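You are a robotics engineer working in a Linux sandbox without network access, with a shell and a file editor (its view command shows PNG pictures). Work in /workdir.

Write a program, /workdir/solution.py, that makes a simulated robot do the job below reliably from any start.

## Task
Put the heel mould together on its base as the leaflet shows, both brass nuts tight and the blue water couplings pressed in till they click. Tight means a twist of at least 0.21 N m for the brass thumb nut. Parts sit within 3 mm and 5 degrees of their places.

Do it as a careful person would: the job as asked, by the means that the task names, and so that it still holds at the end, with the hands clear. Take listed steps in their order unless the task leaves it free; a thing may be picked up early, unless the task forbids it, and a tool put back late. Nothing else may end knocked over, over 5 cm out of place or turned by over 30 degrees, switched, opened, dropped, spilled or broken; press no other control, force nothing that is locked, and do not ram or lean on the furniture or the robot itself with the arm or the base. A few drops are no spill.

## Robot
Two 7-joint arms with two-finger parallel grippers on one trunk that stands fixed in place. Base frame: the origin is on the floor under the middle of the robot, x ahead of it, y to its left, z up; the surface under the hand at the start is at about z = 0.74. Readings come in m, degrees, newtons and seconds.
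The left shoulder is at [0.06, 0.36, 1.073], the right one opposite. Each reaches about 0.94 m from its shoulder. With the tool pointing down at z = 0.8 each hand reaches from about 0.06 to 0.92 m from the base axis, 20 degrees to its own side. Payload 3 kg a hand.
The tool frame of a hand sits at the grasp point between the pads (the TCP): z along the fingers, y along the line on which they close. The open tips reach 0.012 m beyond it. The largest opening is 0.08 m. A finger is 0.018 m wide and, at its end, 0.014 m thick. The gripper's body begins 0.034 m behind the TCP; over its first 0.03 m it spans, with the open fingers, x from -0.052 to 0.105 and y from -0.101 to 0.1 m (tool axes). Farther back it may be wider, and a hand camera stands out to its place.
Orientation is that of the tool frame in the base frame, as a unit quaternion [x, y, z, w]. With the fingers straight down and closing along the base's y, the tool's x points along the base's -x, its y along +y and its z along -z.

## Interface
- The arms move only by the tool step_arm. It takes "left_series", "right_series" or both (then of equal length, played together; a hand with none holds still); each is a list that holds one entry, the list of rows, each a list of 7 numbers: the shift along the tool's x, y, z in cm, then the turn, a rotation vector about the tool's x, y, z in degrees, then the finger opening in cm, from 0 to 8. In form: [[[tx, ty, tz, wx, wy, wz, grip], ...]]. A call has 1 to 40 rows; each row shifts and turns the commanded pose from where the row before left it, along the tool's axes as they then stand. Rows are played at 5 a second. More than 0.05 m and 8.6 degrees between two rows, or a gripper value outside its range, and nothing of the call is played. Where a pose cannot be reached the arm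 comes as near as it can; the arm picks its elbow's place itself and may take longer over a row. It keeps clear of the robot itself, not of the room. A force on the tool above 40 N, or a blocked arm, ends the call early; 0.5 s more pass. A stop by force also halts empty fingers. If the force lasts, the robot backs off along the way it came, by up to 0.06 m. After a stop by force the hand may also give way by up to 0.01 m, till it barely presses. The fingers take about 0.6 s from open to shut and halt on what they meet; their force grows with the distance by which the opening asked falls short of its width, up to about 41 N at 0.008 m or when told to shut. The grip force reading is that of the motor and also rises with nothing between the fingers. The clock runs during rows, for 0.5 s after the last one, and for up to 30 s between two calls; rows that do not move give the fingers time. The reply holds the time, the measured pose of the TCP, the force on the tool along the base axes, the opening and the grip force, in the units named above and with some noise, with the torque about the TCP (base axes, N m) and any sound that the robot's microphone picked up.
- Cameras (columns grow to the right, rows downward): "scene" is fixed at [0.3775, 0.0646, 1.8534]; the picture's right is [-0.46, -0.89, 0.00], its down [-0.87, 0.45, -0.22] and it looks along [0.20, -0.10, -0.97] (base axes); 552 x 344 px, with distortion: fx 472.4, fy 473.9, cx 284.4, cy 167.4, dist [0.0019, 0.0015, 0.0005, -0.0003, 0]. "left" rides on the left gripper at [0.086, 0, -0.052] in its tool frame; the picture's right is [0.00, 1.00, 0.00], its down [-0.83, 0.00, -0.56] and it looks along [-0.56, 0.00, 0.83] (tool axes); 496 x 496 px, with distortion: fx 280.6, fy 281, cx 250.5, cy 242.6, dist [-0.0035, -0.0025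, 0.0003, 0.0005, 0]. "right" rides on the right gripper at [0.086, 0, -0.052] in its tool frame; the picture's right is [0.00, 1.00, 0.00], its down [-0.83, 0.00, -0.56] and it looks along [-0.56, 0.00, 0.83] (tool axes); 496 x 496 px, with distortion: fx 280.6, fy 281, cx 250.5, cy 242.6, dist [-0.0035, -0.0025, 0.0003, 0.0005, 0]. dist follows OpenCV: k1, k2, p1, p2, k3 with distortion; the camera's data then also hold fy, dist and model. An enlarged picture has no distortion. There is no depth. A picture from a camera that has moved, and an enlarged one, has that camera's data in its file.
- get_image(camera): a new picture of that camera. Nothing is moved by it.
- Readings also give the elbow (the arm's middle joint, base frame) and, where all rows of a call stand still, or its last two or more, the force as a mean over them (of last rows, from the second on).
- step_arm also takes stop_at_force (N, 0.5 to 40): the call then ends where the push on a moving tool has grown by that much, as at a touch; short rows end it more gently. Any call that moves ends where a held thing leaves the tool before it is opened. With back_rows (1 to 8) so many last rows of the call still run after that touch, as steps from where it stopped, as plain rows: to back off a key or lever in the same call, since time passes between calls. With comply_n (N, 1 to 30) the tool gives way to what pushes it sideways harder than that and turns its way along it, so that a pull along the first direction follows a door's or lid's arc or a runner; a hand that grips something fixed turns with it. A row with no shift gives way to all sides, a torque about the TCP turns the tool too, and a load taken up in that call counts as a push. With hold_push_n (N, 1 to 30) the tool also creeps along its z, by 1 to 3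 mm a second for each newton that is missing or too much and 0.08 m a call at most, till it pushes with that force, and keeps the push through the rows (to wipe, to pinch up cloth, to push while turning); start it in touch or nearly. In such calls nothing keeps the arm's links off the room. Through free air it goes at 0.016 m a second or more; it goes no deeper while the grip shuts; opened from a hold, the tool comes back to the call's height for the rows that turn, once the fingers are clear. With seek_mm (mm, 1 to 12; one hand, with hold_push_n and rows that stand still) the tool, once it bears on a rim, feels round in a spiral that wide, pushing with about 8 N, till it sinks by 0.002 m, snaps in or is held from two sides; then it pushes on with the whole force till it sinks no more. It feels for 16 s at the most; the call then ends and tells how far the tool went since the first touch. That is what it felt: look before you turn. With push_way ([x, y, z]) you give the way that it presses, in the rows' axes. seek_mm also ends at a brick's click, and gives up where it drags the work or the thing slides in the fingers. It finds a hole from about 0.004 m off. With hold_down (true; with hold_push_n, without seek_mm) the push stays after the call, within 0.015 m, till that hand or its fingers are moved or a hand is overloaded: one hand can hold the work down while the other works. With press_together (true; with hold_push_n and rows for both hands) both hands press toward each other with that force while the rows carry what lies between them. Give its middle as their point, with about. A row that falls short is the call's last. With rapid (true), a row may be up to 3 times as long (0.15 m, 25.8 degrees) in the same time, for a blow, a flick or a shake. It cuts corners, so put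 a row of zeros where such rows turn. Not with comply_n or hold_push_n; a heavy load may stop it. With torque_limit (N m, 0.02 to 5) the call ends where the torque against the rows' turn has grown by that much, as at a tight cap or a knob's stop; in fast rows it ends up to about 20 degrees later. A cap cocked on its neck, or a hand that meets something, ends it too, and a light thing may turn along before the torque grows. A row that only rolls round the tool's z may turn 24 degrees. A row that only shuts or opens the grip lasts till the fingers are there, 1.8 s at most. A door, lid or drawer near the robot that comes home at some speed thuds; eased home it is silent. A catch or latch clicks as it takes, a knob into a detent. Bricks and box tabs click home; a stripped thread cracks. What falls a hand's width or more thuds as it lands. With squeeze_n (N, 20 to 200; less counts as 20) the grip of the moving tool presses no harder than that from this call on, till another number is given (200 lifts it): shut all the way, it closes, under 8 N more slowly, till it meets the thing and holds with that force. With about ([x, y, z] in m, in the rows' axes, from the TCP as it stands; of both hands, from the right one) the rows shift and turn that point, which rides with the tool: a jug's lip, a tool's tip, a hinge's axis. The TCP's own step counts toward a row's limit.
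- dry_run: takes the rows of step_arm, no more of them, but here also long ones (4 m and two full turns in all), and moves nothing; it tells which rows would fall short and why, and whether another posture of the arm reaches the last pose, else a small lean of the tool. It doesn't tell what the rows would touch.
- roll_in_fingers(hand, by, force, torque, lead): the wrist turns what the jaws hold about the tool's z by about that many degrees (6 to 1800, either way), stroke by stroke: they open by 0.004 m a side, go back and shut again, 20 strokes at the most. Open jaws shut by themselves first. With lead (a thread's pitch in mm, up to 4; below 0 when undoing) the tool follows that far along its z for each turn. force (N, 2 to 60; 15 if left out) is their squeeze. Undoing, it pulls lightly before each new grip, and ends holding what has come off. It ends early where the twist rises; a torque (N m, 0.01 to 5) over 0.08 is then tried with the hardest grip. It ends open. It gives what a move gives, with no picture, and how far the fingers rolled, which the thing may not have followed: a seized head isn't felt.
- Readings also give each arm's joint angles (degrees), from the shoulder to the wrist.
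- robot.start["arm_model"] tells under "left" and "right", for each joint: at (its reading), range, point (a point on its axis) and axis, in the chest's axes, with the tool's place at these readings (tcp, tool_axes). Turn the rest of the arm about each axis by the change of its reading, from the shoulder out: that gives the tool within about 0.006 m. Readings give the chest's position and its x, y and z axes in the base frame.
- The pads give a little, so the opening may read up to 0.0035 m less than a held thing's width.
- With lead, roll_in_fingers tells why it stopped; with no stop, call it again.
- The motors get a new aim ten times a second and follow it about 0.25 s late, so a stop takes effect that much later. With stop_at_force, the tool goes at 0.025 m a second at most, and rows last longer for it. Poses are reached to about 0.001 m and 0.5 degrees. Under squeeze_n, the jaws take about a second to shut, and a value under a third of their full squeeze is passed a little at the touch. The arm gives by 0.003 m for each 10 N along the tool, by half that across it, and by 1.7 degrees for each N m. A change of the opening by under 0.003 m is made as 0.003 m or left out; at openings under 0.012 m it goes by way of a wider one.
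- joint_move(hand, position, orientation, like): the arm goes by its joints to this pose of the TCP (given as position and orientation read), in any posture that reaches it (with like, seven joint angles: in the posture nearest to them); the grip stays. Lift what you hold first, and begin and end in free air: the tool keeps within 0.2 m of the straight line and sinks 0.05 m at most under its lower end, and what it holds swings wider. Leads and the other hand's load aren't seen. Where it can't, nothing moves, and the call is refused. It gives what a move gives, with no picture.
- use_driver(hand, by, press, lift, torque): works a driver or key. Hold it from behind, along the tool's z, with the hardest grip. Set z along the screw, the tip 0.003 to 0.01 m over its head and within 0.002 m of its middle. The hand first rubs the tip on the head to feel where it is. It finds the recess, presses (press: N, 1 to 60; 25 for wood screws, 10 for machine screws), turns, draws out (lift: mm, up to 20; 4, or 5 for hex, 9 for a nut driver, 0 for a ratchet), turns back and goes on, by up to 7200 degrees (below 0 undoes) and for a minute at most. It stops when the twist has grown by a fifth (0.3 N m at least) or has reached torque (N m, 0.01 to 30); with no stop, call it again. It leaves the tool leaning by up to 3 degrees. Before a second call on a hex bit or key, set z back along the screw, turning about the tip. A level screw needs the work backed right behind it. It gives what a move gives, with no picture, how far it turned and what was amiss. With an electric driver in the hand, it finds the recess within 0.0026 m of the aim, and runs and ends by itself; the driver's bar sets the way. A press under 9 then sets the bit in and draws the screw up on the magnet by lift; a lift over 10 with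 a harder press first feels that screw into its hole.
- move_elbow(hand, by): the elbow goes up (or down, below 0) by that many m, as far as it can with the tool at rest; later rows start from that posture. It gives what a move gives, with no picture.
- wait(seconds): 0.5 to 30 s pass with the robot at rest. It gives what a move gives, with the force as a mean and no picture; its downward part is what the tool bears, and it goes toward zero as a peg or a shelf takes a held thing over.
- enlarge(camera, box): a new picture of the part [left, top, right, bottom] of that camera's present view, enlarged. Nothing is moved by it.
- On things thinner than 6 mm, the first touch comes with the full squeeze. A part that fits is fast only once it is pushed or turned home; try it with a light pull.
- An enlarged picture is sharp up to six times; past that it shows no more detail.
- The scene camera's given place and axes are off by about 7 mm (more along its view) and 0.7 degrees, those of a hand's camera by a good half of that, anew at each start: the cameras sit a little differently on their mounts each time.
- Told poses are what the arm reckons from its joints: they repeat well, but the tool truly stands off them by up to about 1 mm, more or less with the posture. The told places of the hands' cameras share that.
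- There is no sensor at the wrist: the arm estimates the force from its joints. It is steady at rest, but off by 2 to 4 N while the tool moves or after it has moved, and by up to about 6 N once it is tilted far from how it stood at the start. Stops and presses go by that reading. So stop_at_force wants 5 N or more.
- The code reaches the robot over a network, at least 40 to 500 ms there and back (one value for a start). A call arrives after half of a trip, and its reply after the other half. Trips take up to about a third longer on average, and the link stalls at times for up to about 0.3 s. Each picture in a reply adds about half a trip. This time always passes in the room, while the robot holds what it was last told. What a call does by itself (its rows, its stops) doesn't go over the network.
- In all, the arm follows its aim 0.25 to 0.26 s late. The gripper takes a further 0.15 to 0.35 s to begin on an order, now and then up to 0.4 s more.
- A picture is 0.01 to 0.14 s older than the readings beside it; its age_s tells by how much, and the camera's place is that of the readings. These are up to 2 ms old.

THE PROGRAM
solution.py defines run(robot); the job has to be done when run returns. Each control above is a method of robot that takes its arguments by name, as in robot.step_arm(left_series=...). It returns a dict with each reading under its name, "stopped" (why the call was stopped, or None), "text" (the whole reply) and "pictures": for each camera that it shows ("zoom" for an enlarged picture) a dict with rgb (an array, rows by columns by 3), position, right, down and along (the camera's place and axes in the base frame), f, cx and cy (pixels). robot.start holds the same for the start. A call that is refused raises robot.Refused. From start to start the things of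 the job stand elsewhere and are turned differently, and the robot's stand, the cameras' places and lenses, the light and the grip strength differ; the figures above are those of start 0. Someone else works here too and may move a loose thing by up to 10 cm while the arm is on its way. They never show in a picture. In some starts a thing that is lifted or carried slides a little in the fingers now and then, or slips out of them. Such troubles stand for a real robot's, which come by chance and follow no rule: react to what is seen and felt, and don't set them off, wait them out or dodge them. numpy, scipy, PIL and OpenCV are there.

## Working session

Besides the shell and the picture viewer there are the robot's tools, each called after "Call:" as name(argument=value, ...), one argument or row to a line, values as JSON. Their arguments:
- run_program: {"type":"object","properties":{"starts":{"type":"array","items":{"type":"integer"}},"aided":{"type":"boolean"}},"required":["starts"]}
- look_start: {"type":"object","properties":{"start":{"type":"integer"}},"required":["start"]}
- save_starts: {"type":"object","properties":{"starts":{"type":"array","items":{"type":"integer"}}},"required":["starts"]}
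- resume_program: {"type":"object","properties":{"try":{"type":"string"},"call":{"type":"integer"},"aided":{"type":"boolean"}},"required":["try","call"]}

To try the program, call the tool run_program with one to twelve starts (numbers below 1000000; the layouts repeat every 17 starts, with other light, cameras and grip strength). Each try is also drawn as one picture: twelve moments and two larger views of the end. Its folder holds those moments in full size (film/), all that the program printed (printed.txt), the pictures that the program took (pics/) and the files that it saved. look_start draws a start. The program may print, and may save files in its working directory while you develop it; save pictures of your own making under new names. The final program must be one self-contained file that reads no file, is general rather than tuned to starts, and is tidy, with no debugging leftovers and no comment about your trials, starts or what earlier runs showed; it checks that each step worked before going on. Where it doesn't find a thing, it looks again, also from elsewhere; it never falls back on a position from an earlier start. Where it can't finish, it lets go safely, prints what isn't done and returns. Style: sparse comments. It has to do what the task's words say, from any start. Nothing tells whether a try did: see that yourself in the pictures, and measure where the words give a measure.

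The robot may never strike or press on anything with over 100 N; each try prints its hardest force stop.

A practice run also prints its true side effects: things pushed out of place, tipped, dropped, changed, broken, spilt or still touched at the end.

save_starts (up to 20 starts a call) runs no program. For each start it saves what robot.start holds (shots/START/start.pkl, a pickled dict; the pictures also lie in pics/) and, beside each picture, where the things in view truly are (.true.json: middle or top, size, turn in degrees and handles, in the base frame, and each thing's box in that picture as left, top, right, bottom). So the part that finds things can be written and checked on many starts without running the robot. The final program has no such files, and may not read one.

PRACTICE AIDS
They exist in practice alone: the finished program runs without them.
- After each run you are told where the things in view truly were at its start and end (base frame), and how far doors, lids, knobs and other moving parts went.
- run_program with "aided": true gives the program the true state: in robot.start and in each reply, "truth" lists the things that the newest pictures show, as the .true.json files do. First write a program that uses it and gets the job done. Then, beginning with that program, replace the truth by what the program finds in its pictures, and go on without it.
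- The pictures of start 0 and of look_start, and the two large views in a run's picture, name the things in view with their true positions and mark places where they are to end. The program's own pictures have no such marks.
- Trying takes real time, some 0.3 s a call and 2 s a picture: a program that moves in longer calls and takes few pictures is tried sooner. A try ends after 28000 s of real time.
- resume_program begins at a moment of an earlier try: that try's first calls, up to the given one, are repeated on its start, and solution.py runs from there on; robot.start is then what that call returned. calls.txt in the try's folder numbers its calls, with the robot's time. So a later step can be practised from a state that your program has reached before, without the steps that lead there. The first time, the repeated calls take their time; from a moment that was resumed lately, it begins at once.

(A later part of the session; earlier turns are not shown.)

```bash
cd /workdir && cat src/d_sight.py
```

```text
FLAT = (4, 4, 0.3, 0.1, 0.1, 6)
LOOSE = (3, 3, 3, 3, 3, 6)


class Relief:
    """A map of the heights of things, in cells of a millimetre."""
    LOW, SIZE = (0.1, -0.75), (1050, 1500)

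    def __init__(self, things=(), clutter=None):
        self.map = np.zeros(self.SIZE, np.float32)
        pieces = [thing.pose(piece) for thing in things for piece in thing.shape.pieces]
        for piece in sorted(pieces, key=lambda p: p[:, 2].max()):
            cells = ((piece[:, :2] - self.LOW) / MM * 8)[:, ::-1].astype(np.int32)
            cv2.fillConvexPoly(self.map, cv2.convexHull(cells), float(piece[:, 2].max() - TABLE), shift=3)
        if clutter is not None:
            self.map = np.maximum(self.map, clutter)
        self.maps = {0: self.map}

    def cells(self, points):
        return tuple(np.clip((points[..., i] - (self.LOW[i] - MM / 2)) / MM, 0, self.SIZE[i] - 1).astype(np.int32) for i in (0, 1))

    def grown(self, margin):
        if margin not in self.maps:
            self.maps[margin] = cv2.dilate(self.map, disc(margin) if margin < 8 else np.ones((2 * margin + 1,) * 2, np.uint8))
        return self.maps[margin]

    def gap(self, points, margin=0):
        """How high the points are over whatever lies within the margin (mm) of them."""
        return points[..., 2] - TABLE - self.grown(margin)[self.cells(points)]


Relief.BARE = Relief()


def disc(r):
    return (np.hypot(*np.mgrid[-r:r + 1, -r:r + 1]) <= r + 0.3).astype(np.uint8)


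def shades(rgb):
    """Brightness, redness and blueness, as logarithms."""
    r, g, b = cv2.split(np.log(rgb.astype(np.float32) + 6))
    return g, r - g, b - g


def colour_cast(rgb):
    """How a camera tints its pictures, judged by the mat."""
    _, warm, cold = shades(rgb)
    mat = (warm < -0.12) & (cold > 0.05)
    return (np.median(warm[mat]) + 0.29, np.median(cold[mat]) - 0.21) if mat.mean() > 0.02 else (0.0, 0.0)


def materials(rgb, cast):
    """For each pixel, how well its colour suits each kind of stuff."""
    g, warm, cold = shades(rgb)
    warm, cold = warm - cast[0], cold - cast[1]
    hue, strength = np.degrees(np.arctan2(-cold, warm)), np.hypot(warm, cold)
    blue = ramp(cold + 0.45 * warm, 0.2, 0.3) * ramp(warm, -0.08, -0.18)
    mat = ramp(warm, -0.08, -0.15) * ramp(cold, 0.02, 0.08) * (1 - blue)
    grey = ramp(np.abs(warm), 0.16, 0.09) * ramp(np.abs(cold - 0.05), 0.32, 0.2)
    usual = np.median(g[mat > 0.5]) if (mat > 0.5).sum() > 500 else np.log(90)
    dark = np.maximum(grey * ramp(g - usual, 0.35, 0.0), ramp(g - usual, -0.5, -0.8) * ramp(cold, -0.25, -0.1) * (1 - blue))
    mat *= ramp(g - usual, -1.15, -0.85)
    brass = ramp(hue, 56, 64) * ramp(hue, 140, 120) * ramp(strength, 0.12, 0.3)
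    copper = ramp(hue, 54, 46) * ramp(hue, -10, 8) * ramp(strength, 0.1, 0.22)
    wood = ramp(hue, 38, 46) * ramp(hue, 72, 64) * ramp(strength, 0.12, 0.22)
    return (np.stack([mat, grey, dark, brass, copper, blue, wood]) * 255).astype(np.uint8)


class View:
    """A picture of a hand camera, with what is needed to match models to it. stuff and hand are maps of half its size."""
    LOG = 8000

    def __init__(self, picture, arm):
        self.arm, rgb = arm, picture['rgb'].astype(np.float32)
        axes = np.transpose([picture['right'], picture['down'], picture['along']])
        self.told = Pose(Rotation.from_matrix(axes).as_matrix(), picture['position'])
        self.f, self.centre = picture['f'], np.array([picture['cx'], picture['cy']])
        self.size = np.array(rgb.shape[1::-1])
        log = cv2.GaussianBlur(np.log(rgb + 14), (0, 0), 1.0)
        self.log = (log * self.LOG).astype(np.uint16)
        gx, gy = cv2.Sobel(log, cv2.CV_32F, 1, 0) / 8, cv2.Sobel(log, cv2.CV_32F, 0, 1) / 8
        a, b = (gy * gy - gx * gx).sum(2), (-2 * gx * gy).sum(2)
        self.edge_way = (np.round(np.arctan2(b, a) * 128 / np.pi) % 256).astype(np.uint8)
        self.edge_strength = (255 * ramp(np.sqrt(np.hypot(a, b)), 0.02, 0.07)).astype(np.uint8)
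        self.stuff = materials(cv2.resize(cv2.GaussianBlur(rgb, (0, 0), 0.6), (self.size + 1) // 2, interpolation=cv2.INTER_AREA), arm.cast)
        self.hand = np.full(self.stuff.shape[1:], 9, np.float32)
        for piece in hand_pieces(arm.width)[:5]:
            self.cover((arm.lens @ arm.mount).local(piece))

    def cover(self, piece):
        """Notes that a convex piece, given in the camera's frame, hides what lies behind it."""
        front = np.maximum(piece, (-9, -9, 0.02))
        pixels = self.centre + self.f * (front[:, None, :2] + corners((-1.5, -1.5), (1.5, 1.5)) * MM) / front[:, None, 2:]
        hull = cv2.convexHull((pixels / 2).reshape(-1, 2).astype(np.int32))
        self.hand = np.minimum(self.hand, cv2.fillConvexPoly(np.full_like(self.hand, 9), hull, float(front[:, 2].mean())))

    @property
    def camera(self):
        return self.told @ self.arm.mount

    def pixel(self, points, camera=None):
        q = (camera or self.camera).local(points)
        return self.centre + self.f * q[..., :2] / np.maximum(q[..., 2:], 0.01)

    def find(self, points):
        """The points' rows and columns, and which of them are in the picture and not behind the fingers."""
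        q = self.camera.local(points).astype(np.float32)
        scale = self.f / np.maximum(q[..., 2], 0.01)
        col, row = ((q[..., i] * scale + (self.centre[i] + 0.5)).astype(np.int32) for i in (0, 1))
        seen = (col > 3) & (row > 3) & (col < self.size[0] - 4) & (row < self.size[1] - 4)
        row, col = row * seen, col * seen
        return row, col, seen & (q[..., 2] < self.hand[row // 2, col // 2])

    @functools.lru_cache(12)
    def edges(self, slack):
        """For eight directions, how strong an edge runs that way within so many pixels."""
        maps, brush = [], disc(slack) if slack < 5 else np.ones((2 * slack - 1,) * 2, np.uint8)
        for way in range(0, 256, 32):
            share = (255 * ramp(np.cos((np.arange(256) - way) * np.pi / 128), 0.5, 0.85)).astype(np.uint8)
            maps.append(cv2.dilate(cv2.multiply(cv2.LUT(self.edge_way, share), self.edge_strength, scale=1 / 255), brush))
        return np.stack(maps)


RAY = np.r_[0.5, 1, 1.7, 2.6, 4:30:2, 30:160:5] * MM


class Sight:
    """The edges and surface points of a thing that one view can show."""

    def __init__(self, shape, pose, view, relief=None, most=400):
        self.view, eye = view, view.camera.p

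        def exposed(points):
            ray = points[:, None] + unit(pose.local(eye) - points)[:, None] * RAY[RAY < 2 * shape.radius + 0.002, None]
            ok = ~shape.inside(ray, 0.15 * MM).any(1)
            if relief is not None:
                world = pose(points)
                ok &= (relief.gap(world[:, None] + unit(eye - world)[:, None] * RAY[4:, None]) > -MM).all(1)
                ok &= view.find(world)[2]
            return ok
        points, tangents = shape.outline(pose.local(eye))
        keep = np.flatnonzero(exposed(points))
        self.share = max(1.0, len(keep) / most)
        keep = keep[(np.arange(min(most, len(keep))) * self.share).astype(int)]
        self.points, self.tangents = points[keep], tangents[keep]
        facing = (unit(pose.local(eye) - shape.skin) * shape.normals).sum(1)
        mirror = (shape.stuff <= GREY) & (shape.normals @ pose.R[2] < 0.6)
        keep = np.flatnonzero((facing > 0.35) & ~mirror)[:most // 2]
        keep = keep[exposed(shape.skin[keep])]
        self.skin, self.stuff = shape.skin[keep], shape.stuff[keep]

    def match(self, pose, reach):
        """Searches across each edge: gives the points, the way across, how far off the edge lies and how clear it is."""
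        points, along = pose(self.points), self.tangents @ pose.R.T
        rays = points - self.view.camera.p
        across, pixel = unit(np.cross(rays, along)), np.linalg.norm(rays, axis=1).mean() / self.view.f
        reach = max(reach, 1.8 * pixel)
        steps = np.arange(-int(reach / pixel) - 2, int(reach / pixel) + 3) * pixel
        profile = 0
        for aside in (-1.5, 0, 1.5):
            at = self.view.pixel((points + along * aside * pixel)[:, None] + across[:, None] * steps[:, None]).astype(np.float32)
            profile += cv2.remap(self.view.log, at[..., 0], at[..., 1], cv2.INTER_LINEAR, borderMode=cv2.BORDER_REPLICATE) / View.LOG
        slope = np.linalg.norm(profile[:, 2:] - profile[:, :-2], axis=2) / 6
        before, peak, after = slope[:, :-2], slope[:, 1:-1], slope[:, 2:]
        merit = np.minimum(peak, 0.1) * (peak > before) * (peak >= after) * np.exp(-(steps[2:-2] / reach) ** 2)
        best = np.arange(len(points)), merit.argmax(1)
        bend = np.minimum((before - 2 * peak + after)[best], -1e-9)
        miss = steps[2:-2][best[1]] + pixel * np.clip((before - after)[best] / bend / 2, -0.5, 0.5)
        clear = ramp(peak[best], 0.012, 0.05) * (merit[best] > 0) * self.view.find(points)[2]
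        return points, across, miss, clear


def sights(shape, pose, views, relief, most=400):
    near = [v for v in views if v.find(pose(shape.skin[:40]))[2].any() or shape.radius > 0.06]
    found = [Sight(shape, pose, view, relief, most) for view in near]
    return [s for s in found if len(s.points) >= 8]


def refine(shape, pose, views, relief, doubt, reaches=(2, 1.3, 0.8, 0.5), axes=np.eye(3)):
    """Pulls a pose onto the pictures' edges. doubt: how far off it may be, in mm along and degrees about the axes."""
    seen, pivot, moved = sights(shape, pose, views, relief), pose(shape.middle), np.zeros(6)
    frame = np.kron(np.eye(2), axes)
    prior = frame @ np.diag(1 / np.r_[np.multiply(doubt[:3], MM), np.radians(doubt[3:])] ** 2) @ frame.T
    for reach in reaches if seen else ():
        points, across, miss, clear = map(np.concatenate, zip(*(s.match(pose, reach * MM) for s in seen)))
        rows, step = np.c_[across, np.cross(points - pivot, across)], np.zeros(6)
        for _ in range(4):
            weight = clear / (1 + ((miss - rows @ step) / (max(0.15, reach / 3) * MM)) ** 2) / (0.5 * MM) ** 2
            step = np.linalg.solve(rows.T * weight @ rows + prior, rows.T * weight @ miss - prior @ moved)
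        pose, pivot, moved = pose.twisted(step, pivot), pivot + step[:3], moved + step
    return pose


class Verdict(collections.namedtuple('Verdict', 'edges colours weight')):
    @property
    def good(self):
        return self.edges > 0.42 and self.colours > 0.55


def judge(shape, pose, views, relief, slack=0.45):
    """The share of the edges and of the colours that the pictures bear out, and the weight of that evidence."""
    edges, colours, seen = [np.zeros(0)], [np.zeros(0)], sights(shape, pose, views, relief)
    for sight in seen:
        _, _, miss, clear = sight.match(pose, 2 * slack * MM)
        edges.append(clear * np.exp(-0.5 * (miss / (slack * MM)) ** 2))
        row, col, ok = sight.view.find(pose(sight.skin))
        colours.append(sight.view.stuff[sight.stuff, row // 2, col // 2][ok] / 255)
    edges, colours = np.concatenate(edges), np.concatenate(colours)
    edge, colour = edges.sum() / (len(edges) + 3), (colours.sum() + 1.5) / (len(colours) + 3)
    length = len(edges) * shape.pitch / max(1, len(seen))
    return Verdict(edge, colour, (edge - 0.3 + 0.6 * (colour - 0.75)) * np.sqrt(length))


def scan(shape, pose, shifts, views, relief, most=48, slack=1.1):
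    """A rough score of the pose under each of the shifts."""
    edges, colours = np.zeros((2, 2, len(shifts)))
    centre = pose.shifted(shifts.mean(0))
    for sight in sights(shape, centre, views, relief, most):
        view, points = sight.view, centre(sight.points)
        way = view.pixel(points + 1e-4 * sight.tangents @ pose.R.T) - view.pixel(points)
        bins = np.round(np.arctan2(way[:, 1], way[:, 0]) * 8 / np.pi).astype(int) % 8
        pixels = int(np.clip(round(slack * MM * view.f / np.linalg.norm(centre(shape.middle) - view.camera.p)), 1, 12))
        for total, points, maps, layer, size in ((edges, sight.points, view.edges(pixels), bins, 1),
                                                 (colours, sight.skin, view.stuff, sight.stuff, 2)):
            row, col, ok = view.find(pose(points) + shifts[:, None])
            total += (maps[layer, row // size, col // size] * ok).sum(1) / 255, ok.sum(1)
    return edges[0] / (edges[1] + most / 4) + 0.6 * (colours[0] + 1) / (colours[1] + 2)


def square(reach, step, heights=(0,)):
    ticks = np.arange(-int(reach / step), int(reach / step) + 1) * step
    return grid(ticks, ticks, heights) * MM


def ranked(shape, poses, shifts, views, relief, most=48, slack=1.1):
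    """Each pose under its best shift, with its score; the best first."""
    scores = [scan(shape, pose, shifts, views, relief, most, slack) for pose in poses]
    return sorted(((score.max(), pose.shifted(shifts[score.argmax()])) for score, pose in zip(scores, poses)), key=lambda pair: -pair[0])


def settle(shape, pose, views, relief, reach=6, turns=(0,), doubt=FLAT):
    """A search about a rough pose, then a fine fit."""
    poses = [pose.turned(turn(Z, degrees), pose(shape.middle)) for degrees in turns]
    best = ranked(shape, poses, square(reach, 1.5 if reach < 10 else 2), views, relief, 48 if shape.radius < 0.06 else 150)
    return refine(shape, best[0][1], views, relief, doubt)


def hunt(shape, rests, spot, views, relief, reach, floors=(0,), tilted=False):
    """Likely poses near a spot, found from coarse to fine. floors: how high over the table its lowest point may be, in mm."""
    grain, raised = 4 if tilted else 2, max(floors) > 0
    step, poses = np.degrees(2.25 * grain * MM / shape.radius), []
    for rest in rests:
        slant = np.hypot(*rest[2, :2])
        span, apart = (360 if slant > 0.1 else shape.period, step) if shape.period else (360, step / max(slant, 0.01))
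        poses += [shape.resting(turn(Z, yaw) @ rest, spot, TABLE) for yaw in np.arange(0, span, apart)]
    relief, found = Relief.BARE if raised else relief, []
    for score, pose in ranked(shape, poses, square(reach, grain, floors), views, relief, slack=0.55 * grain):
        if score > 0.7 and len(found) < 3 * grain - 2 and all(shape.apart(pose, other)[1] > 1.5 * step for other in found):
            found.append(pose)
    while grain > 1:
        grain, step, better = grain / 2, step / 3, []
        shifts = square(2 * grain, grain, np.arange(-2, 3) * grain if raised else (0,))
        for pose in found:
            axes = [Z] * bool(shape.period or abs(pose.R[2, 2]) < 0.99) + [X, Y] * tilted
            turns = [np.eye(3)] + [turn(axis, k * step) for axis in axes for k in (1, -1)]
            better += ranked(shape, [pose.turned(R, pose(shape.middle)) for R in turns], shifts, views, relief, slack=0.7 * grain)[:1]
        found = [pose for _, pose in sorted(better, key=lambda pair: -pair[0])[:int(2 * grain)]]
    return found
```

```bash
cd /workdir && cat src/e_bench.py
```

```text
CELL = 2 * MM
COUNTS = {RACK: 2, PLATE: 1, PIN: 2, CAVITY: 4, LOCK: 2, SEAT: 2, PILLAR: 2, NUT: 2, SPRUE: 2, COUPLING: 2}
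MAIN_STUFF = {CAVITY: GREY, SEAT: DARK, LOCK: BRASS, NUT: BRASS, SPRUE: COPPER, COUPLING: BLUE, PIN: DARK, PILLAR: GREY}


class Thing:
    def __init__(self, shape, pose):
        self.shape, self.pose, self.slot = shape, pose, None
        self.fast, self.done, self.high, self.tries = False, False, 0.0, 0

    @property
    def middle(self):
        return self.pose(self.shape.middle)

    @property
    def height(self):
        return height_of(self.shape, self.pose)


def height_of(shape, pose):
    """How high over the table its lowest point is, in mm."""
    return (pose(shape.hull)[:, 2].min() - TABLE) / MM


def best_fit(fits):
    return max(fits, key=lambda fit: fit[0].weight, default=(Verdict(0, 0, -9), None))


def cell_of(points):
    """Rows and columns in the maps made by from_above."""
    cells = np.clip(np.round((points[..., :2] - Relief.LOW) / CELL).astype(int), 0, np.array(Relief.SIZE) // 2 - 1)
    return cells[..., 0], cells[..., 1]


def from_above(views, layers, height):
    """The mean of the views' layers on a level plane, and how many views show each cell."""
    size = (Relief.SIZE[1] // 2, Relief.SIZE[0] // 2)
    total = np.zeros((*size[::-1], 2), np.float32)
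    for view, (layer, valid) in zip(views, layers):
        camera = view.camera
        lens = np.c_[view.f / 2 * np.eye(3)[:, :2], np.r_[(view.centre - 0.5) / 2, 1]]
        H = lens @ np.c_[camera.R[1] * CELL, camera.R[0] * CELL, camera.local(np.r_[Relief.LOW, TABLE + height * MM])]
        both = np.dstack([layer * valid / 255, valid]).astype(np.float32)
        total += cv2.warpPerspective(both, H, size, flags=cv2.WARP_INVERSE_MAP | cv2.INTER_LINEAR)
    return total[..., 0] / np.maximum(total[..., 1], 0.5), total[..., 1]


def tints(views, stuff):
    return [(view.stuff[stuff], view.hand > 1) for view in views]


def peaks(image, apart, least, most=30):
    """The places (in m) of the highest local maxima of a map made by from_above."""
    rows, cols = np.nonzero((image >= cv2.dilate(image, disc(apart))) & (image > least))
    found = []
    for i in np.argsort(-image[rows, cols]):
        place = Relief.LOW + CELL * np.array([rows[i], cols[i]])
        if len(found) < most and all(np.linalg.norm(place - other) > apart * CELL for other in found):
            found.append(place)
    return found


def slabs(views, stuff, width, length, height, yaws, most):
    """Rough poses of oblongs of one colour on the mat."""
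    tint, mat = from_above(views, tints(views, stuff), height)[0], from_above(views, tints(views, MAT), height)[0]
    half = int(np.hypot(width, length) / 4 + 12)
    cells = grid(range(-half, half + 1), range(-half, half + 1), [0]) * 2
    best, best_yaw = np.zeros((2, *tint.shape), np.float32)
    for yaw in yaws:
        out = (np.abs(cells @ turn(Z, yaw))[:, :2] - (width / 2, length / 2)).max(1).reshape(2 * half + 1, -1)
        inner, halo = (out < 0) / (out < 0).sum(), ((out > 2) & (out < 16)) / ((out > 2) & (out < 16)).sum()
        score = cv2.filter2D(tint - 0.3 * mat, -1, inner - halo)
        best_yaw[score > best], best = yaw, np.maximum(score, best)
    return [Pose(turn(Z, best_yaw[cell_of(p)]), (*p, TABLE)) for p in peaks(best, 30, 0.4, most)]


def calibrate(views, base):
    """Finds how each camera truly sits on its hand, from where the base appears in its pictures."""
    arms, bare = list({view.arm.side: view.arm for view in views}.values()), Relief()
    views = [v for v in views if v.find(base(BASE.points))[2].mean() > 0.3]
    spread = np.tile([3, 3, 3, 6, 6, 6, 0.6, 0.6, 0.6], len(arms))

    def unpack(x):
        own = dict(zip(arms, x[3:].reshape(-1, 9) * MM))
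        return (Pose(turn(Z, x[2]) @ first.R, first.p + (x[0] * MM, x[1] * MM, 0)),
                {arm: Pose().twisted(own[arm][:6], np.zeros(3)) for arm in arms}, {arm: own[arm][6:] for arm in arms})

    def misses(x):
        pose, mounts, bias = unpack(x)
        off = np.concatenate([((v.pixel(pose(marks) + bias[v.arm], v.told @ mounts[v.arm]) - seen) * scale).ravel()
                              for v, marks, seen, scale in sightings]) / 0.4
        return np.r_[np.sign(off) * np.sqrt(4 * np.log1p(off ** 2 / 4)), x[3:] / spread]

    first, x = base, np.zeros(3 + len(spread))
    for reach, turns, doubt in ((16, (-2, 0, 2), (4, 4, 3, 0.4, 0.4, 2)), (4.5, (0,), (2, 2, 1, 0.2, 0.2, 1)),
                                (0, (0,), (1, 1, 0.5, 0.1, 0.1, 0.3))):
        sightings = []
        for view in views:
            pose = settle(BASE, base, [view], bare, reach, turns, doubt)
            if judge(BASE, pose, [view], bare, 0.7).edges > 0.4:
                shown = BASE.points[view.find(pose(BASE.points))[2]]
                marks = shown.mean(0) + np.outer((-1, 1), Y * shown[:, 1].std())
                scale = np.linalg.norm(pose(marks[0]) - view.camera.p) / view.f / MM
                sightings.append((view, marks, view.pixel(pose(marks)), scale))
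        if min(sum(s[0].arm is arm for s in sightings) for arm in arms) < 4:
            raise Trouble('the base is not seen well enough to calibrate the cameras')
        x = least_squares(misses, x).x
        base, mounts, _ = unpack(x)
        for arm in arms:
            arm.mount = mounts[arm]
    note('calibrate', len(sightings), len(views), x[3:].round(1), np.abs(misses(x)[:4 * len(sightings)]).mean() * 0.4)
    return base


def silhouette(view, things, grow=2):
    mask = np.zeros(view.hand.shape, np.uint8)
    for thing in things:
        for piece in thing.shape.pieces:
            points = thing.pose(piece)
            if view.camera.local(points)[:, 2].min() > 0.01:
                cv2.fillConvexPoly(mask, cv2.convexHull((view.pixel(points) / 2).astype(np.int32)), 1)
    depth = (view.camera.p[2] - TABLE) / max(0.3, -view.camera.R[2, 2])
    return cv2.dilate(mask, disc(min(10, int(grow * MM * view.f / depth / 2) + 1))) > 0


def blends_in(thing, views, layers):
    """The share of a thing's surroundings that has its own colour."""
    around = [np.zeros(1)]
    for view, (layer, valid) in zip(views, layers):
        if view.find(thing.middle)[2]:
            around.append(layer[silhouette(view, [thing], 6) & ~silhouette(view, [thing], 2) & valid])
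    return np.concatenate(around).mean() / 255


def best_views(views, point, most):
    """Those that show the point largest, and not at their rim."""
    around = point + corners((-8, -8, 0), (8, 8, 0)) * MM
    shown = [v for v in views if v.find(around)[2].all()]
    return sorted(shown, key=lambda v: np.linalg.norm(point - v.camera.p) / v.f)[:most]


class Bench:
    """What is known to stand on the table."""

    def __init__(self, arms):
        self.arms, self.things, self.base = arms, [], None
        self.leads, self.hunches, self.mirages = [], [], []
        self.clutter = np.zeros(Relief.SIZE, np.float32)
        self.top = np.ones((Relief.SIZE[0] // 2, Relief.SIZE[1] // 2), np.uint8)

    def add(self, shape, pose):
        self.things.append(Thing(shape, pose))
        return self.things[-1]

    def all(self, shape):
        return [thing for thing in self.things if thing.shape is shape]

    def missing(self):
        return [shape for shape, count in COUNTS.items() if len(self.all(shape)) < count]

    def loose(self):
        return [t for t in self.things if t.slot is None and t.shape not in (BASE, LEAFLET, RACK)]

    def lose(self, thing):
        self.things.remove(thing)
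        self.leads.append(thing.middle)

    def riders(self, thing):
        """The loose parts that lie on it."""
        own = Relief([thing])
        return [t for t in self.loose() if t.height > thing.height + 2 and (own.map[own.cells(t.pose(t.shape.hull))] > 0).any()]

    def relief(self, *but, least=0.0):
        return Relief([thing for thing in self.things if thing not in but], np.maximum(self.clutter, least))

    def solids(self, *but):
        return Relief([thing for thing in self.things if thing not in but])

    def overlaps(self, shape, pose, *but):
        skin = pose(shape.skin[:200] - 1.4 * MM * shape.normals[:200])
        for thing in self.things:
            if thing not in but and np.linalg.norm(thing.middle - skin[0]) < thing.shape.radius + 2 * shape.radius:
                if thing.shape.inside(thing.pose.local(skin)).mean() > 0.04:
                    return True
        return False

    def find_large(self, shape, views, yaws):
        """Adds the racks or the plate."""
        (width, length, _), height = np.ptp(shape.hull, axis=0) / MM, shape.boxes[0][1][2] / MM
        relief, found = self.solids(), []
        for pose in slabs(views, shape.stuff[0] if shape is RACK else GREY, width, length, height, yaws, 6):
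            pose = settle(shape, pose, views, relief, 7, (-2, 0, 2))
            found.append((judge(shape, pose, views, relief, 0.7), pose))
        for verdict, pose in sorted(found, key=lambda f: -f[0].weight):
            if verdict.edges > 0.42 and len(self.all(shape)) < COUNTS[shape] and not self.overlaps(shape, pose):
                note('found', shape.name, pose.p.round(4), heading(pose.R[:, 0]), *verdict)
                self.add(shape, pose)

    def map_table(self, views):
        mat = from_above(views, tints(views, MAT), 0)[0] > 0.7
        _, labels, stats, _ = cv2.connectedComponentsWithStats(cv2.erode(mat.astype(np.uint8), disc(2)))
        rows, cols = np.nonzero(labels == 1 + stats[1:, cv2.CC_STAT_AREA].argmax())
        self.top = cv2.fillConvexPoly(np.zeros_like(self.top), cv2.convexHull(np.c_[cols, rows].astype(np.int32)), 1)

    def on_table(self, points, margin=0):
        return (cv2.erode(self.top, disc(margin // 2)) if margin else self.top)[cell_of(points)] > 0

    def map_clutter(self, views):
        """Whatever is not mat and not a known thing is taken to fill all the room that the pictures leave it."""
        layers = [(np.uint8(255) * (view.stuff[MAT] < 100), (view.hand > 1) & ~silhouette(view, self.things, 4)) for view in views]
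        clutter, standing = np.zeros(self.top.shape, np.float32), None
        for height in range(5, 80, 10):
            share, count = from_above(views, layers, height)
            filled = cv2.morphologyEx(((share > 0.8) & (count > 0.9) & (self.top > 0)).astype(np.uint8), cv2.MORPH_OPEN, disc(3))
            standing = cv2.dilate(filled, disc(8)) if standing is None else standing
            clutter[(filled & standing) > 0] = (height + 10) * MM
        self.clutter = cv2.resize(clutter, Relief.SIZE[::-1], interpolation=cv2.INTER_NEAREST)

    def plausible(self, shape, pose, but=()):
        middle = pose(shape.middle)
        return (self.on_table(middle, 8) and height_of(shape, pose) > -2 and not self.overlaps(shape, pose, *but)
                and min(np.linalg.norm(middle - arm.shoulder) for arm in self.arms) < 0.97
                and sum(other is shape and np.linalg.norm(middle - place) < 0.015 for other, place in self.mirages) < 2)

    def identify(self, shape, spot, views, relief, rests, floors=(0,), reach=12, tilted=False, but=()):
        """The pose of a part near the spot that the pictures bear out best, with their verdict."""
        views, fits = best_views(views, np.r_[spot[:2], TABLE + 0.015 + np.mean(floors) * MM], 4), []
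        for pose in hunt(shape, rests, spot, views[:3], relief, reach * max(1, shape.radius / 0.025), floors, tilted) if views else ():
            raised = tilted or height_of(shape, pose) > 2
            pose = refine(shape, pose, views, relief, LOOSE if raised else FLAT)
            if self.plausible(shape, pose, but):
                verdict, odd = judge(shape, pose, views, relief, 0.6), abs(pose.R[2, 2] - shape.rests[0][2, 2]) > 0.1
                fits.append((verdict._replace(weight=verdict.weight - 0.5 * (int(odd) + raised + tilted)), pose))
        return best_fit(fits)

    def examine(self, shape, spot, views, relief, depth, reach=12):
        """The best fit near a spot. Depth 0 tries the usual way of lying first, 1 all flat ways, 2 tilted ones too."""
        fits = [self.identify(shape, spot, views, relief, shape.rests if depth else shape.rests[:1], reach=reach)]
        if not depth and fits[0][0].weight > 0:
            fits.append(self.identify(shape, fits[0][1](shape.middle), views, relief, shape.rests[1:], reach=8))
        under = -relief.gap(np.r_[spot[:2], TABLE] + square(reach + (depth == 2) * shape.radius / MM / 2, 4)) / MM
        low, high = max(0, min(under.min(), under.max() - 30)), min(under.max(), 100)
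        if high > 3 and (depth or fits[0][0].weight > 0):
            floors = np.arange(high, max(low, high - 33, 2), -3)
            fits.append(self.identify(shape, spot, views, relief, shape.rests, np.union1d(floors, np.round(under[under < 100])), reach))
        if depth == 2 and high > 3 and best_fit(fits)[0].edges < 0.7:
            floors = np.arange(max(0, low - 14), high + 4, 4)
            fits.append(self.identify(shape, spot, views, relief, shape.tilts, floors, reach, True))
        return best_fit(fits)

    def review(self, views):
        """Forgets the things that the views show to be gone."""
        for thing in [thing for thing in self.things if thing.shape not in (BASE, LEAFLET)]:
            seen, relief = best_views(views, thing.middle, 3), self.solids(thing)
            shown = sum(len(s.points) for s in sights(thing.shape, thing.pose, seen, relief))
            if shown > max(40, 0.25 * len(seen) * len(thing.shape.points)):
                verdict = judge(thing.shape, refine(thing.shape, thing.pose, seen, relief, FLAT), seen, relief, 0.7)
                note('  review', thing.shape.name, *verdict) if verdict.edges < 0.5 else 0
                if verdict.edges < 0.33:
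                    note('gone', thing.shape.name, thing.middle.round(3), *verdict)
                    self.lose(thing)

    def place_of(self, slot):
        return self.all(slot.host)[0].pose @ slot.local

    def find_in_socket(self, shape, place, views, least):
        """Adds a part that stands in a hole, even askew or not all the way down."""
        views, relief, pivot = best_views(views, place(shape.middle), 4), self.solids(), place.p + 0.01 * Z
        poses = [place] + [place.turned(turn(level(way), lean), pivot) for lean in (4, 8, 12) for way in range(0, 360, 240 // lean)]
        fits = []
        for rough in [place] + [pose for _, pose in ranked(shape, poses, square(1.5, 1.5, range(0, 16, 2)), views, relief)[:3]]:
            pose = refine(shape, rough, views, relief, (1, 1, 2, 1.5, 1.5, 1))
            verdict = judge(shape, pose, views, relief, 0.7)
            if self.plausible(shape, pose, self.all(RACK)):
                fits.append((verdict._replace(weight=verdict.weight - 0.5 * (rough is not place)), pose))
        verdict, pose = best_fit(fits)
        note('  socket', shape.name, place.p.round(3), pose and angle(pose.R[:, 2], Z), *verdict)
        if verdict.edges > least and verdict.weight > 2.2:
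            return self.add(shape, pose)

    def find(self, views):
        """Adds missing things that the views show: on the mat first, then on top of other things."""
        for shape, step in ((RACK, 5), (PLATE, 2.5)):
            if shape in self.missing() and views:
                self.find_large(shape, views, np.arange(0, 180, step))
        for rack, end in itertools.product(self.all(RACK), (-1, 1)):
            place = rack.pose @ Pose(p=(0, end * 0.06, 0.004))
            if PILLAR in self.missing() and not self.overlaps(PILLAR, place, rack):
                self.find_in_socket(PILLAR, place, views, 0.45)
        for depth, shape in itertools.product((0, 1), MAIN_STUFF):
            if shape in self.missing() and views:
                self.find_kind(shape, views, depth)

    def find_kind(self, shape, views, depth, spots=None):
        """Fits a kind of part at the spots, or else where its colour shows; what comes close is kept as a hunch."""
        stuff, relief = MAIN_STUFF[shape], self.solids()
        hiding = [t for t in self.things if not depth or t.shape is LEAFLET or (t.shape.stuff == stuff).mean() > 0.5]
        masks = [silhouette(view, hiding) for view in views]
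        layers = [(view.stuff[stuff] * ~mask, (view.hand > 1) & ~mask) for view, mask in zip(views, masks)]
        tall, size = np.ptp(shape.hull[:, 2]) / MM, min(shape.radius, 0.03) / CELL
        heights = range(8, 130, 12) if depth else (12,) if shape is PILLAR else (0.9 * tall, 0.5 * tall)
        maps = (from_above(views, layers, height)[0] for height in heights)
        blobs = np.max([cv2.GaussianBlur(t, (0, 0), size / 3) - cv2.GaussianBlur(t, (0, 0), size * 1.2) * 1.5 for t in maps], 0)
        if spots is None:
            spots = peaks(blobs * self.top, max(5, int(size / 2)), 0.12, 3 + 3 * (COUNTS[shape] - len(self.all(shape))))
        fits = [(*self.examine(shape, spot, views, relief, depth, 12 + 4 * depth), spot) for spot in spots]
        for verdict, pose, spot in sorted(fits, key=lambda fit: -fit[0].weight):
            blend = 0.3 if pose is None else blends_in(Thing(shape, pose), views, layers)
            good = verdict.good and verdict.weight > (3.5, 2.2, 3)[depth] and (blend < 0.35 or verdict.edges > 0.7)
            if pose is not None: note('found' if good else '  no', shape.name, pose(shape.middle).round(4), int(angle(pose.R[:, 2], Z)), *verdict, blend, depth)
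            if good and shape in self.missing() and not self.overlaps(shape, pose):
                self.add(shape, pose)
            elif depth < 2 and (pose is None or not self.overlaps(shape, pose)):
                point = pose(shape.middle) if verdict.weight > 0.8 else np.r_[spot, TABLE + 0.012 - relief.gap(np.r_[spot, TABLE])]
                self.hunches.append((max(verdict.weight, 0) + 3 * blobs[cell_of(spot)] - 3 * blend, shape, point))
```

```bash
cd /workdir && cat src/f_plan.py
```

```text
PAD = np.array([0, 0, 3.3 * MM])
LEANS = (0, *(k * lean for lean in (8, 15, 20, 25, 30, 35, 40, 43, 46, 50, 55, 60) for k in (1, -1)))
SKEWS = (0, -18, -10, 10, 18)
ROOM = 7 * MM
PLATE_LINE = 0.095
Goal = collections.namedtuple('Goal', 'cost pose settled slot')
Move = collections.namedtuple('Move', 'cost thing arm grasp width goal')
Pull = collections.namedtuple('Pull', 'cost arm opening start end')


def hand_cloud():
    """Points on the shut fingers and on the rest of the hand."""
    clouds = []
    for i, piece in enumerate(hand_pieces(0)):
        pitch, hull = (3 if i in (0, 2) else 5 if i < 8 else 14) * MM, ConvexHull(piece)
        points = []
        for triangle in piece[hull.simplices[hull.equations[:, 2] > -0.5]]:
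            n = int(np.linalg.norm(triangle - np.roll(triangle, 1, 0), axis=1).max() / pitch * 1.5) + 1
            points.append(np.array([(a, b, n - a - b) for a in range(n + 1) for b in range(n + 1 - a)]) / n @ triangle)
        points = np.vstack(points)
        clouds.append(np.vstack([piece[hull.vertices], points[np.unique(np.round(points / pitch), axis=0, return_index=True)[1]]]))
    return np.vstack(clouds[:4]), np.vstack(clouds[4:])


FINGERS, PALM = hand_cloud()


def fingers(*openings):
    return np.vstack([FINGERS + np.outer(np.sign(FINGERS[:, 1] + 1e-6 * (np.arange(len(FINGERS)) - len(FINGERS) / 2)), Y) * opening / 2
                      for opening in openings])


def stacked(poses):
    return np.array([pose.R for pose in poses]), np.array([pose.p for pose in poses])


def floors(points, R, p, relief, margins):
    """For many poses of a cloud: how low each can come from above, for each margin (mm) around the things."""
    _, first, back = np.unique(np.round(np.c_[R[:, :, :2].reshape(-1, 6) * 200, p[:, :2] / (0.5 * MM)]).astype(int), axis=0,
                               return_index=True, return_inverse=True)
    points, found = points.astype(np.float32), []
    for i in np.array_split(first, len(first) // 40 + 1):
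        cloud = points @ np.swapaxes(R[i], 1, 2).astype(np.float32) + (p[i] * (1, 1, 0)).astype(np.float32)[:, None]
        cells = relief.cells(cloud)
        found.append(np.transpose([(relief.grown(m)[cells] - cloud[..., 2]).max(1, initial=-1) for m in margins]))
    return TABLE + np.vstack(found)[back.ravel()]


def crowding(points, R, p, relief, cost):
    """Adds to the cost of each pose how close the cloud comes to things; inf where it does not pass."""
    cost = cost.copy()
    for cloud in points[::12], points:
        alive = np.flatnonzero(cost < np.inf)
        if len(alive):
            tight = floors(cloud, R[alive], p[alive], relief, (1, 3, 6)) > p[alive, 2:] - 1.3 * MM
            cost[alive] += np.where(tight[:, 0], np.inf, tight[:, 1:] @ (1.0, 0.4) * (cloud is points))
    return cost


def headroom(forearm, relief):
    return np.minimum(relief.gap(forearm, 28) - 0.058, relief.gap(forearm, 52) - 0.03).min(1)


def reach_cost(arm, R, p, relief):
    cost, forearm = arm.posture(R, p)
    return np.where(headroom(forearm, relief) < 0, np.inf, cost)


def squared(shape, pose):
    """The pose put into the way of resting that it is close to, if there is one."""
    axis = max(pose.R.T if shape.period else pose.R.T[2:], key=lambda a: abs(a[2]))
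    if abs(axis[2]) < 0.99:
        return pose
    return pose.turned(swing(axis * np.sign(axis[2]), Z), pose(shape.middle))


def closing_ways(shape, pose):
    """Directions, level or nearly, in which the jaws might close on the part."""
    axis = pose.R[:, 2]
    if shape.period:
        ways = [*pose.R.T, *-pose.R.T]
    elif abs(axis[2]) > 0.99:
        ways = [level(degrees) for degrees in range(0, 360, 15)]
    else:
        ways = [turn(axis, degrees) @ unit(np.cross(axis, Z)) for degrees in range(0, 360, 15)]
        ways += [level(heading(axis) + degrees) for degrees in range(0, 360, 15) if degrees % 180 != 90 and shape.radius < 0.022]
    return [way for way in ways if abs(way[2]) < 0.35]


@functools.lru_cache(500)
def pad_places(shape, attitude_):
    """For a part in this attitude, its centre at the origin and the jaws closing along y: the width, and rows of
    a lean, a place of the pads and a cost. A small part with no faces square to the jaws is simply pinched."""
    R = np.reshape(attitude_, (3, 3))
    skin, normals, extra = (shape.skin - shape.centre) @ R.T, shape.normals @ R[1], 0
    along, rows, full = skin[:, 1], [], None
    faces = [skin[(k * along > (k * along).max() - 0.8 * MM) & (k * normals > 0.98) & (np.abs(skin[:, 0]) < 0.05)] for k in (1, -1)]
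    if not min(map(len, faces)):
        faces, extra = [grid(*[(-2 * MM, 0, 2 * MM)] * 3)], 4
    if np.ptp(along) > 0.062 or extra and shape.radius > 0.022:
        return 0, np.zeros((0, 5))
    lo, hi = np.vstack(faces).min(0), np.vstack(faces).max(0)
    offsets = np.arange(-13, 14) * 3 * MM
    pads = grid(offsets[(offsets > lo[0] - 5 * MM) & (offsets < hi[0] + 5 * MM)], [(along.max() + along.min()) / 2],
                np.arange(hi[2] + 8 * MM, max(lo[2] - 4 * MM, hi[2] - 0.04), -1.5 * MM))
    for lean in LEANS:
        borne = np.min([(np.abs((face - pads[:, None]) @ attitude(0, lean)[:, ::2]) < 7.8 * MM).all(2).sum(1) for face in faces], 0)
        full = full or max(1, 0.85 * borne.max())
        cost = extra + 2 * (1 - np.minimum(borne / full, 1)) + abs(lean) / 25 + 0.5 * (lean != 0) + np.abs(pads[:, 0]) / shape.play
        rows.append(np.c_[np.full(len(pads), lean), pads, cost][borne > 0.3 * full])
    return np.ptp(along), np.vstack(rows)


def holds(shape, pose, skews=(0,)):
    """Tool poses that hold the part, with their costs, by the width that they close on.
    A skew tips the jaws out of square with the part, which gains reach but does only for moving it about."""
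    found = collections.defaultdict(list)
    for way, skew in itertools.product(closing_ways(shape, pose), skews):
        across = unit(np.cross(way, Z))
        frame = Pose(np.c_[across, way, np.cross(across, way)], pose(shape.centre))
        R = frame.R.T @ pose.R
        width, rows = pad_places(shape, tuple(np.round(R if shape.period else swing(Z, R[:, 2]), 3).ravel() + 0.0))
        if len(rows):
            R = frame.R @ turn(X, skew) @ Rotation.from_rotvec(np.outer(np.radians(rows[:, 0]), Y)).as_matrix() @ DOWN
            width = np.ptp(pose(shape.skin) @ R[0, :, 1])
            if width + ROOM < OPEN:
                found[round(width / 0.002) * 0.002].append((R, frame(rows[:, 1:4]) - R @ PAD, rows[:, 4] + abs(skew) / 6 + 3 * abs(way[2])))
    return {width: [np.concatenate(column) for column in zip(*groups)] for width, groups in found.items()}


def tippings(shape, R, axis):
    """Turns about a level axis after which the part can be let go: the turn, that at which it settles, and a cost."""
    degrees, hull = np.arange(-200, 201), (shape.hull - shape.centre) @ R.T
    height = -(np.outer(np.cos(np.radians(degrees)), hull @ Z) + np.outer(np.sin(np.radians(degrees)), hull @ np.cross(Z, axis))).min(1)
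    bends = np.diff(np.sign(np.diff(height)))
    crests = np.r_[-200, degrees[1:-1][bends < 0], 200]
    for rest in degrees[1:-1][(bends > 0) & (np.abs(degrees[1:-1]) < 135) & (np.abs(degrees[1:-1]) > 5)]:
        toward = (rest - crests) * np.sign(rest)
        for short in (0, 8, 14, 20, 28):
            if short == 0 or short < toward[toward > 0].min() - 9:
                yield rest - np.sign(rest) * short, rest, short / 12 + 4 * (np.abs(toward).min() < 11)


class Planner:
    def __init__(self, bench, arms):
        self.bench, self.arms, self.failed = bench, arms, []

    def grasps(self, thing, without=(), suits=None, skews=(0,)):
        """Batches of ways to take a thing, the likeliest first: the least cost to come, arm, width, poses and costs."""
        pose, batches = squared(thing.shape, thing.pose), []
        around, including = self.bench.relief(thing, *without), self.bench.relief(*without)
        for width, (R, p, cost) in holds(thing.shape, pose, skews).items():
            keep = suits(np.swapaxes(R, 1, 2) @ pose.R) if suits else np.ones(len(R), bool)
            R, p, cost = R[keep], p[keep], cost[keep]
            for grasp, penalty in self.failed:
                cost = cost + penalty * (np.linalg.norm(p - grasp.p, axis=1) < 0.02) * ramp((R * grasp.R).sum((1, 2)), 2.8, 2.98)
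            for arm in self.arms if len(R) else ():
                total = cost + reach_cost(arm, R, p, including)
                order = np.argsort(total, kind='stable')[:(total < np.inf).sum()]
                batches += [(total[i[0]], arm, width, R[i], p[i], total[i])
                            for i in np.split(order, 150 * 2 ** np.arange(10)) if len(i)]
        for least, arm, width, R, p, cost in sorted(batches, key=lambda batch: batch[0]):
            cost = crowding(PALM, R, p, including, crowding(fingers(width + ROOM, width), R, p, around, cost))
            yield least, arm, width, R[cost < np.inf], p[cost < np.inf], cost[cost < np.inf]

    def moves(self, thing, goals, without=(), suits=None, skews=(0,)):
        """For each goal that the thing can be taken to in one grip, the best such move; the best of all comes first."""
        shape, pose, relief, found = thing.shape, squared(thing.shape, thing.pose), self.bench.relief(thing, *without), {}
        shifts, extra = stacked([goal.pose @ pose.inv() for goal in goals]), np.array([goal.cost for goal in goals])
        for least, arm, width, R, p, cost in self.grasps(thing, without, suits, skews):
            if found and least > min(move.cost for move in found.values()) - extra.min():
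                break
            z, y = (shifts[0][:, 2] @ R[:, :, k].T for k in (2, 1))
            to, by = np.nonzero((z < -0.48) & (np.abs(y) < 0.36))
            if len(to):
                there = shifts[0][to] @ R[by], np.einsum('nij,nj->ni', shifts[0][to], p[by]) + shifts[1][to]
                total = cost[by] + extra[to] + reach_cost(arm, *there, relief) + 0.4 * ramp(there[0][:, 0, 0], -1, 1)
                total = crowding(PALM, *there, relief, crowding(fingers(width + 5 * MM, width), *there, relief, total))
                order = np.argsort(total)[:(total < np.inf).sum()]
                for i in order[np.unique(to[order], return_index=True)[1]]:
                    if to[i] not in found or total[i] < found[to[i]].cost:
                        grasp = Pose(R[by[i]], p[by[i]])
                        found[to[i]] = Move(total[i], thing, arm, grasp, np.ptp(pose(shape.skin) @ grasp.R[:, 1]), goals[to[i]])
        return sorted(found.values(), key=lambda move: move.cost)

    def into(self, thing, slots, without=()):
        """Moves that take a thing straight to one of the slots."""
        goals = [Goal(0.25 * short, pose.shifted(short * MM * Z), pose, slot) for slot in slots
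                 for pose in thing.shape.copies(self.bench.place_of(slot)) for short in slot.shorts]
        most = np.cos(np.radians(1 if thing.shape is NUT else 61))
        return self.moves(thing, goals, without, lambda held: (-held[:, 2, 2] > most) & (np.abs(held[:, 1, 2]) < 0.1))

    def spots(self, thing, most):
        """Roomy places on the table within easy reach, with their costs."""
        bench = self.bench
        rim = cv2.distanceTransform(bench.top, cv2.DIST_L2, 5) * CELL
        room = cv2.distanceTransform((bench.relief(thing).map[::2, ::2] == 0).astype(np.uint8), cv2.DIST_L2, 5) * CELL
        x, y = np.indices(room.shape) * CELL + np.reshape(Relief.LOW, (2, 1, 1))
        merit = np.minimum(room, 0.13) / 0.03 - np.hypot((x - 0.45) / 0.14, y / 0.2) ** 2 - 3 * ramp(rim, 0.12, 0.04)
        merit = ((merit + 20) * (rim > 0.04) * (room > min(thing.shape.radius, 0.03) + 0.02)).astype(np.float32)
        found = []
        while len(found) < most and merit.max() > 0:
            cell = np.unravel_index(merit.argmax(), merit.shape)
            found.append((np.array([x[cell], y[cell]]), (24.4 - merit[cell]) / 2))
            merit[np.hypot(x - x[cell], y - y[cell]) < 0.06] = 0
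        return found

    def aside(self, thing, tip=False):
        """Moves that put a thing on a free part of the table: as it is, or tipped so that it stands more nearly upright."""
        shape, pose, relief = thing.shape, squared(thing.shape, thing.pose), self.bench.relief(thing)
        turns = [(pose.R, pose.R, 0)]
        if tip:
            ways = [way for way in closing_ways(shape, pose) if 0 <= heading(way) + 1 < 180 and abs(way @ pose.R[:, 2]) < 0.05]
            turns = [(turn(way, at) @ pose.R, turn(way, rest) @ pose.R, cost) for way in ways
                     for at, rest, cost in tippings(shape, pose.R, way) if (turn(way, rest) @ pose.R)[2, 2] > pose.R[2, 2] + 0.5]
        goals = []
        for spot, price in self.spots(thing, 12 if shape is PLATE else 3 if tip else 5):
            for (R, settled, cost), yaw in itertools.product(turns, range(0, 360, 15 if len(turns) < 9 else 45)):
                poses = [shape.resting(turn(Z, yaw) @ attitude, spot, TABLE) for attitude in (R, settled)]
                goals.append(Goal(price + cost, *poses, None))
        if not goals:
            return []
        R, p = stacked([goal.pose for goal in goals])
        close = floors(shape.skin[:300], R, p, relief, (12, 30, 50)) > p[:, 2:] + 2 * MM
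        goals = [goal._replace(cost=goal.cost + 1.5 * near.sum()) for goal, near in zip(goals, close)
                 if not near[0] and self.bench.on_table(goal.pose(shape.skin[:60])).all()]
        moves = self.moves(thing, goals) if goals else []
        if goals and not tip and shape in (CAVITY, LOCK) and (not moves or moves[0].cost > 8):
            moves = self.moves(thing, goals, skews=SKEWS)
        return moves

    def by_way_of_table(self, thing, slots):
        """Moves onto the table from where the thing can be taken to a slot, or else is more nearly upright."""
        moves = self.aside(thing) + (self.aside(thing, True) if thing.pose.R[2, 2] < 0.9 else [])
        start, tried, found = thing.pose, set(), []
        for move in sorted(moves, key=lambda move: move.cost - 2 * move.goal.settled.R[2, 2]):
            settled = move.goal.settled
            key = (*np.round(settled(thing.shape.middle)[:2], 2), *np.round(1.5 * settled.R[:, 2]))
            if key not in tried and len(tried) < 14 and sum(cost < 25 for cost, _ in found) < 4:
                tried.add(key)
                thing.pose = settled
                onward = self.into(thing, slots)
                thing.pose = start
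                found.append((move.cost + (onward[0].cost if onward else 50 - 20 * settled.R[2, 2]), move))
        return [move._replace(cost=cost) for cost, move in sorted(found, key=lambda pair: pair[0])]

    def can_take(self, thing, without=()):
        return any(len(batch[-1]) for batch in self.grasps(thing, without, skews=SKEWS if thing.shape in (CAVITY, LOCK) else (0,)))

    def pulls(self, plate, without=()):
        """Ways to draw the plate toward the base, with fingers behind its edge or behind one of its rings."""
        base, found = self.bench.base.pose, []
        pose = base.inv() @ PLATE.nearest(plate.pose, base)
        around, including = self.bench.relief(plate, *without), self.bench.relief(*without)
        hooks = [(OPEN, 0.026, 3 * MM, 12 * MM, np.arange(-6, 7) * 0.015), (0, 0.026, 3 * MM, 12 * MM, np.arange(-8, 9) * 0.015),
                 (0, 0.009, 15 * MM, 19 * MM, np.array([-PORT_Y, PORT_Y]) * MM)]

        def behind(along):
            return pose((0, along, 0))[0] - PLATE_LINE
        for (opening, catch, low, high, places), yaw, lean in itertools.product(hooks, (0, 180), LEANS):
            R, tips, stops, cost = attitude(yaw, lean), fingers(opening), [], []
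            height = low - (tips @ R[2]).min()
            x = PLATE_LINE + catch - (tips @ R[0])[tips @ R[2] + height < high].min()
            for along in places:
                feet = along + np.array([-1, 1]) * (opening / 2 + 7 * MM)
                if abs(along) < opening / 2 - 5 * MM:
                    stop, gain = 0, behind(0) + abs(behind(feet[0]) - behind(feet[1]))
                else:
                    inner, gain = min(feet, key=abs), min((behind(np.sign(along) * 0.143) + 0.014) / 2, behind(0))
                    stop = behind(inner) - gain * (1 + abs(inner) / 0.143)
                back = max(map(behind, feet)) + 5 * MM
                stops.append([(x + way, pose((0, along, 0))[1], height) for way in (back, (back + stop) / 2, stop)])
                cost.append(abs(lean) / 25 + abs(along) / 0.05 + (opening == 0) + low / 0.005 - gain / 0.005 if gain > 3 * MM else np.inf)
            stops, Rs, sink = base(stops), np.tile(base.R @ R, (len(stops), 1, 1)), -3.5 * MM * (low > 0.01) * Z
            for arm in self.arms:
                total = np.array(cost)
                for i, relief in enumerate((including, around, around)):
                    total = total + reach_cost(arm, Rs, stops[:, i], relief) * (i == 0 or 1e-9)
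                    total = crowding(np.vstack([tips, PALM]), Rs, stops[:, i], relief, total)
                found += [Pull(total[i], arm, opening, Pose(Rs[i], stops[i, 0] + sink), Pose(Rs[i], stops[i, 2] + sink))
                          for i in np.flatnonzero(total < np.inf)]
        return sorted(found, key=lambda pull: pull.cost)
```

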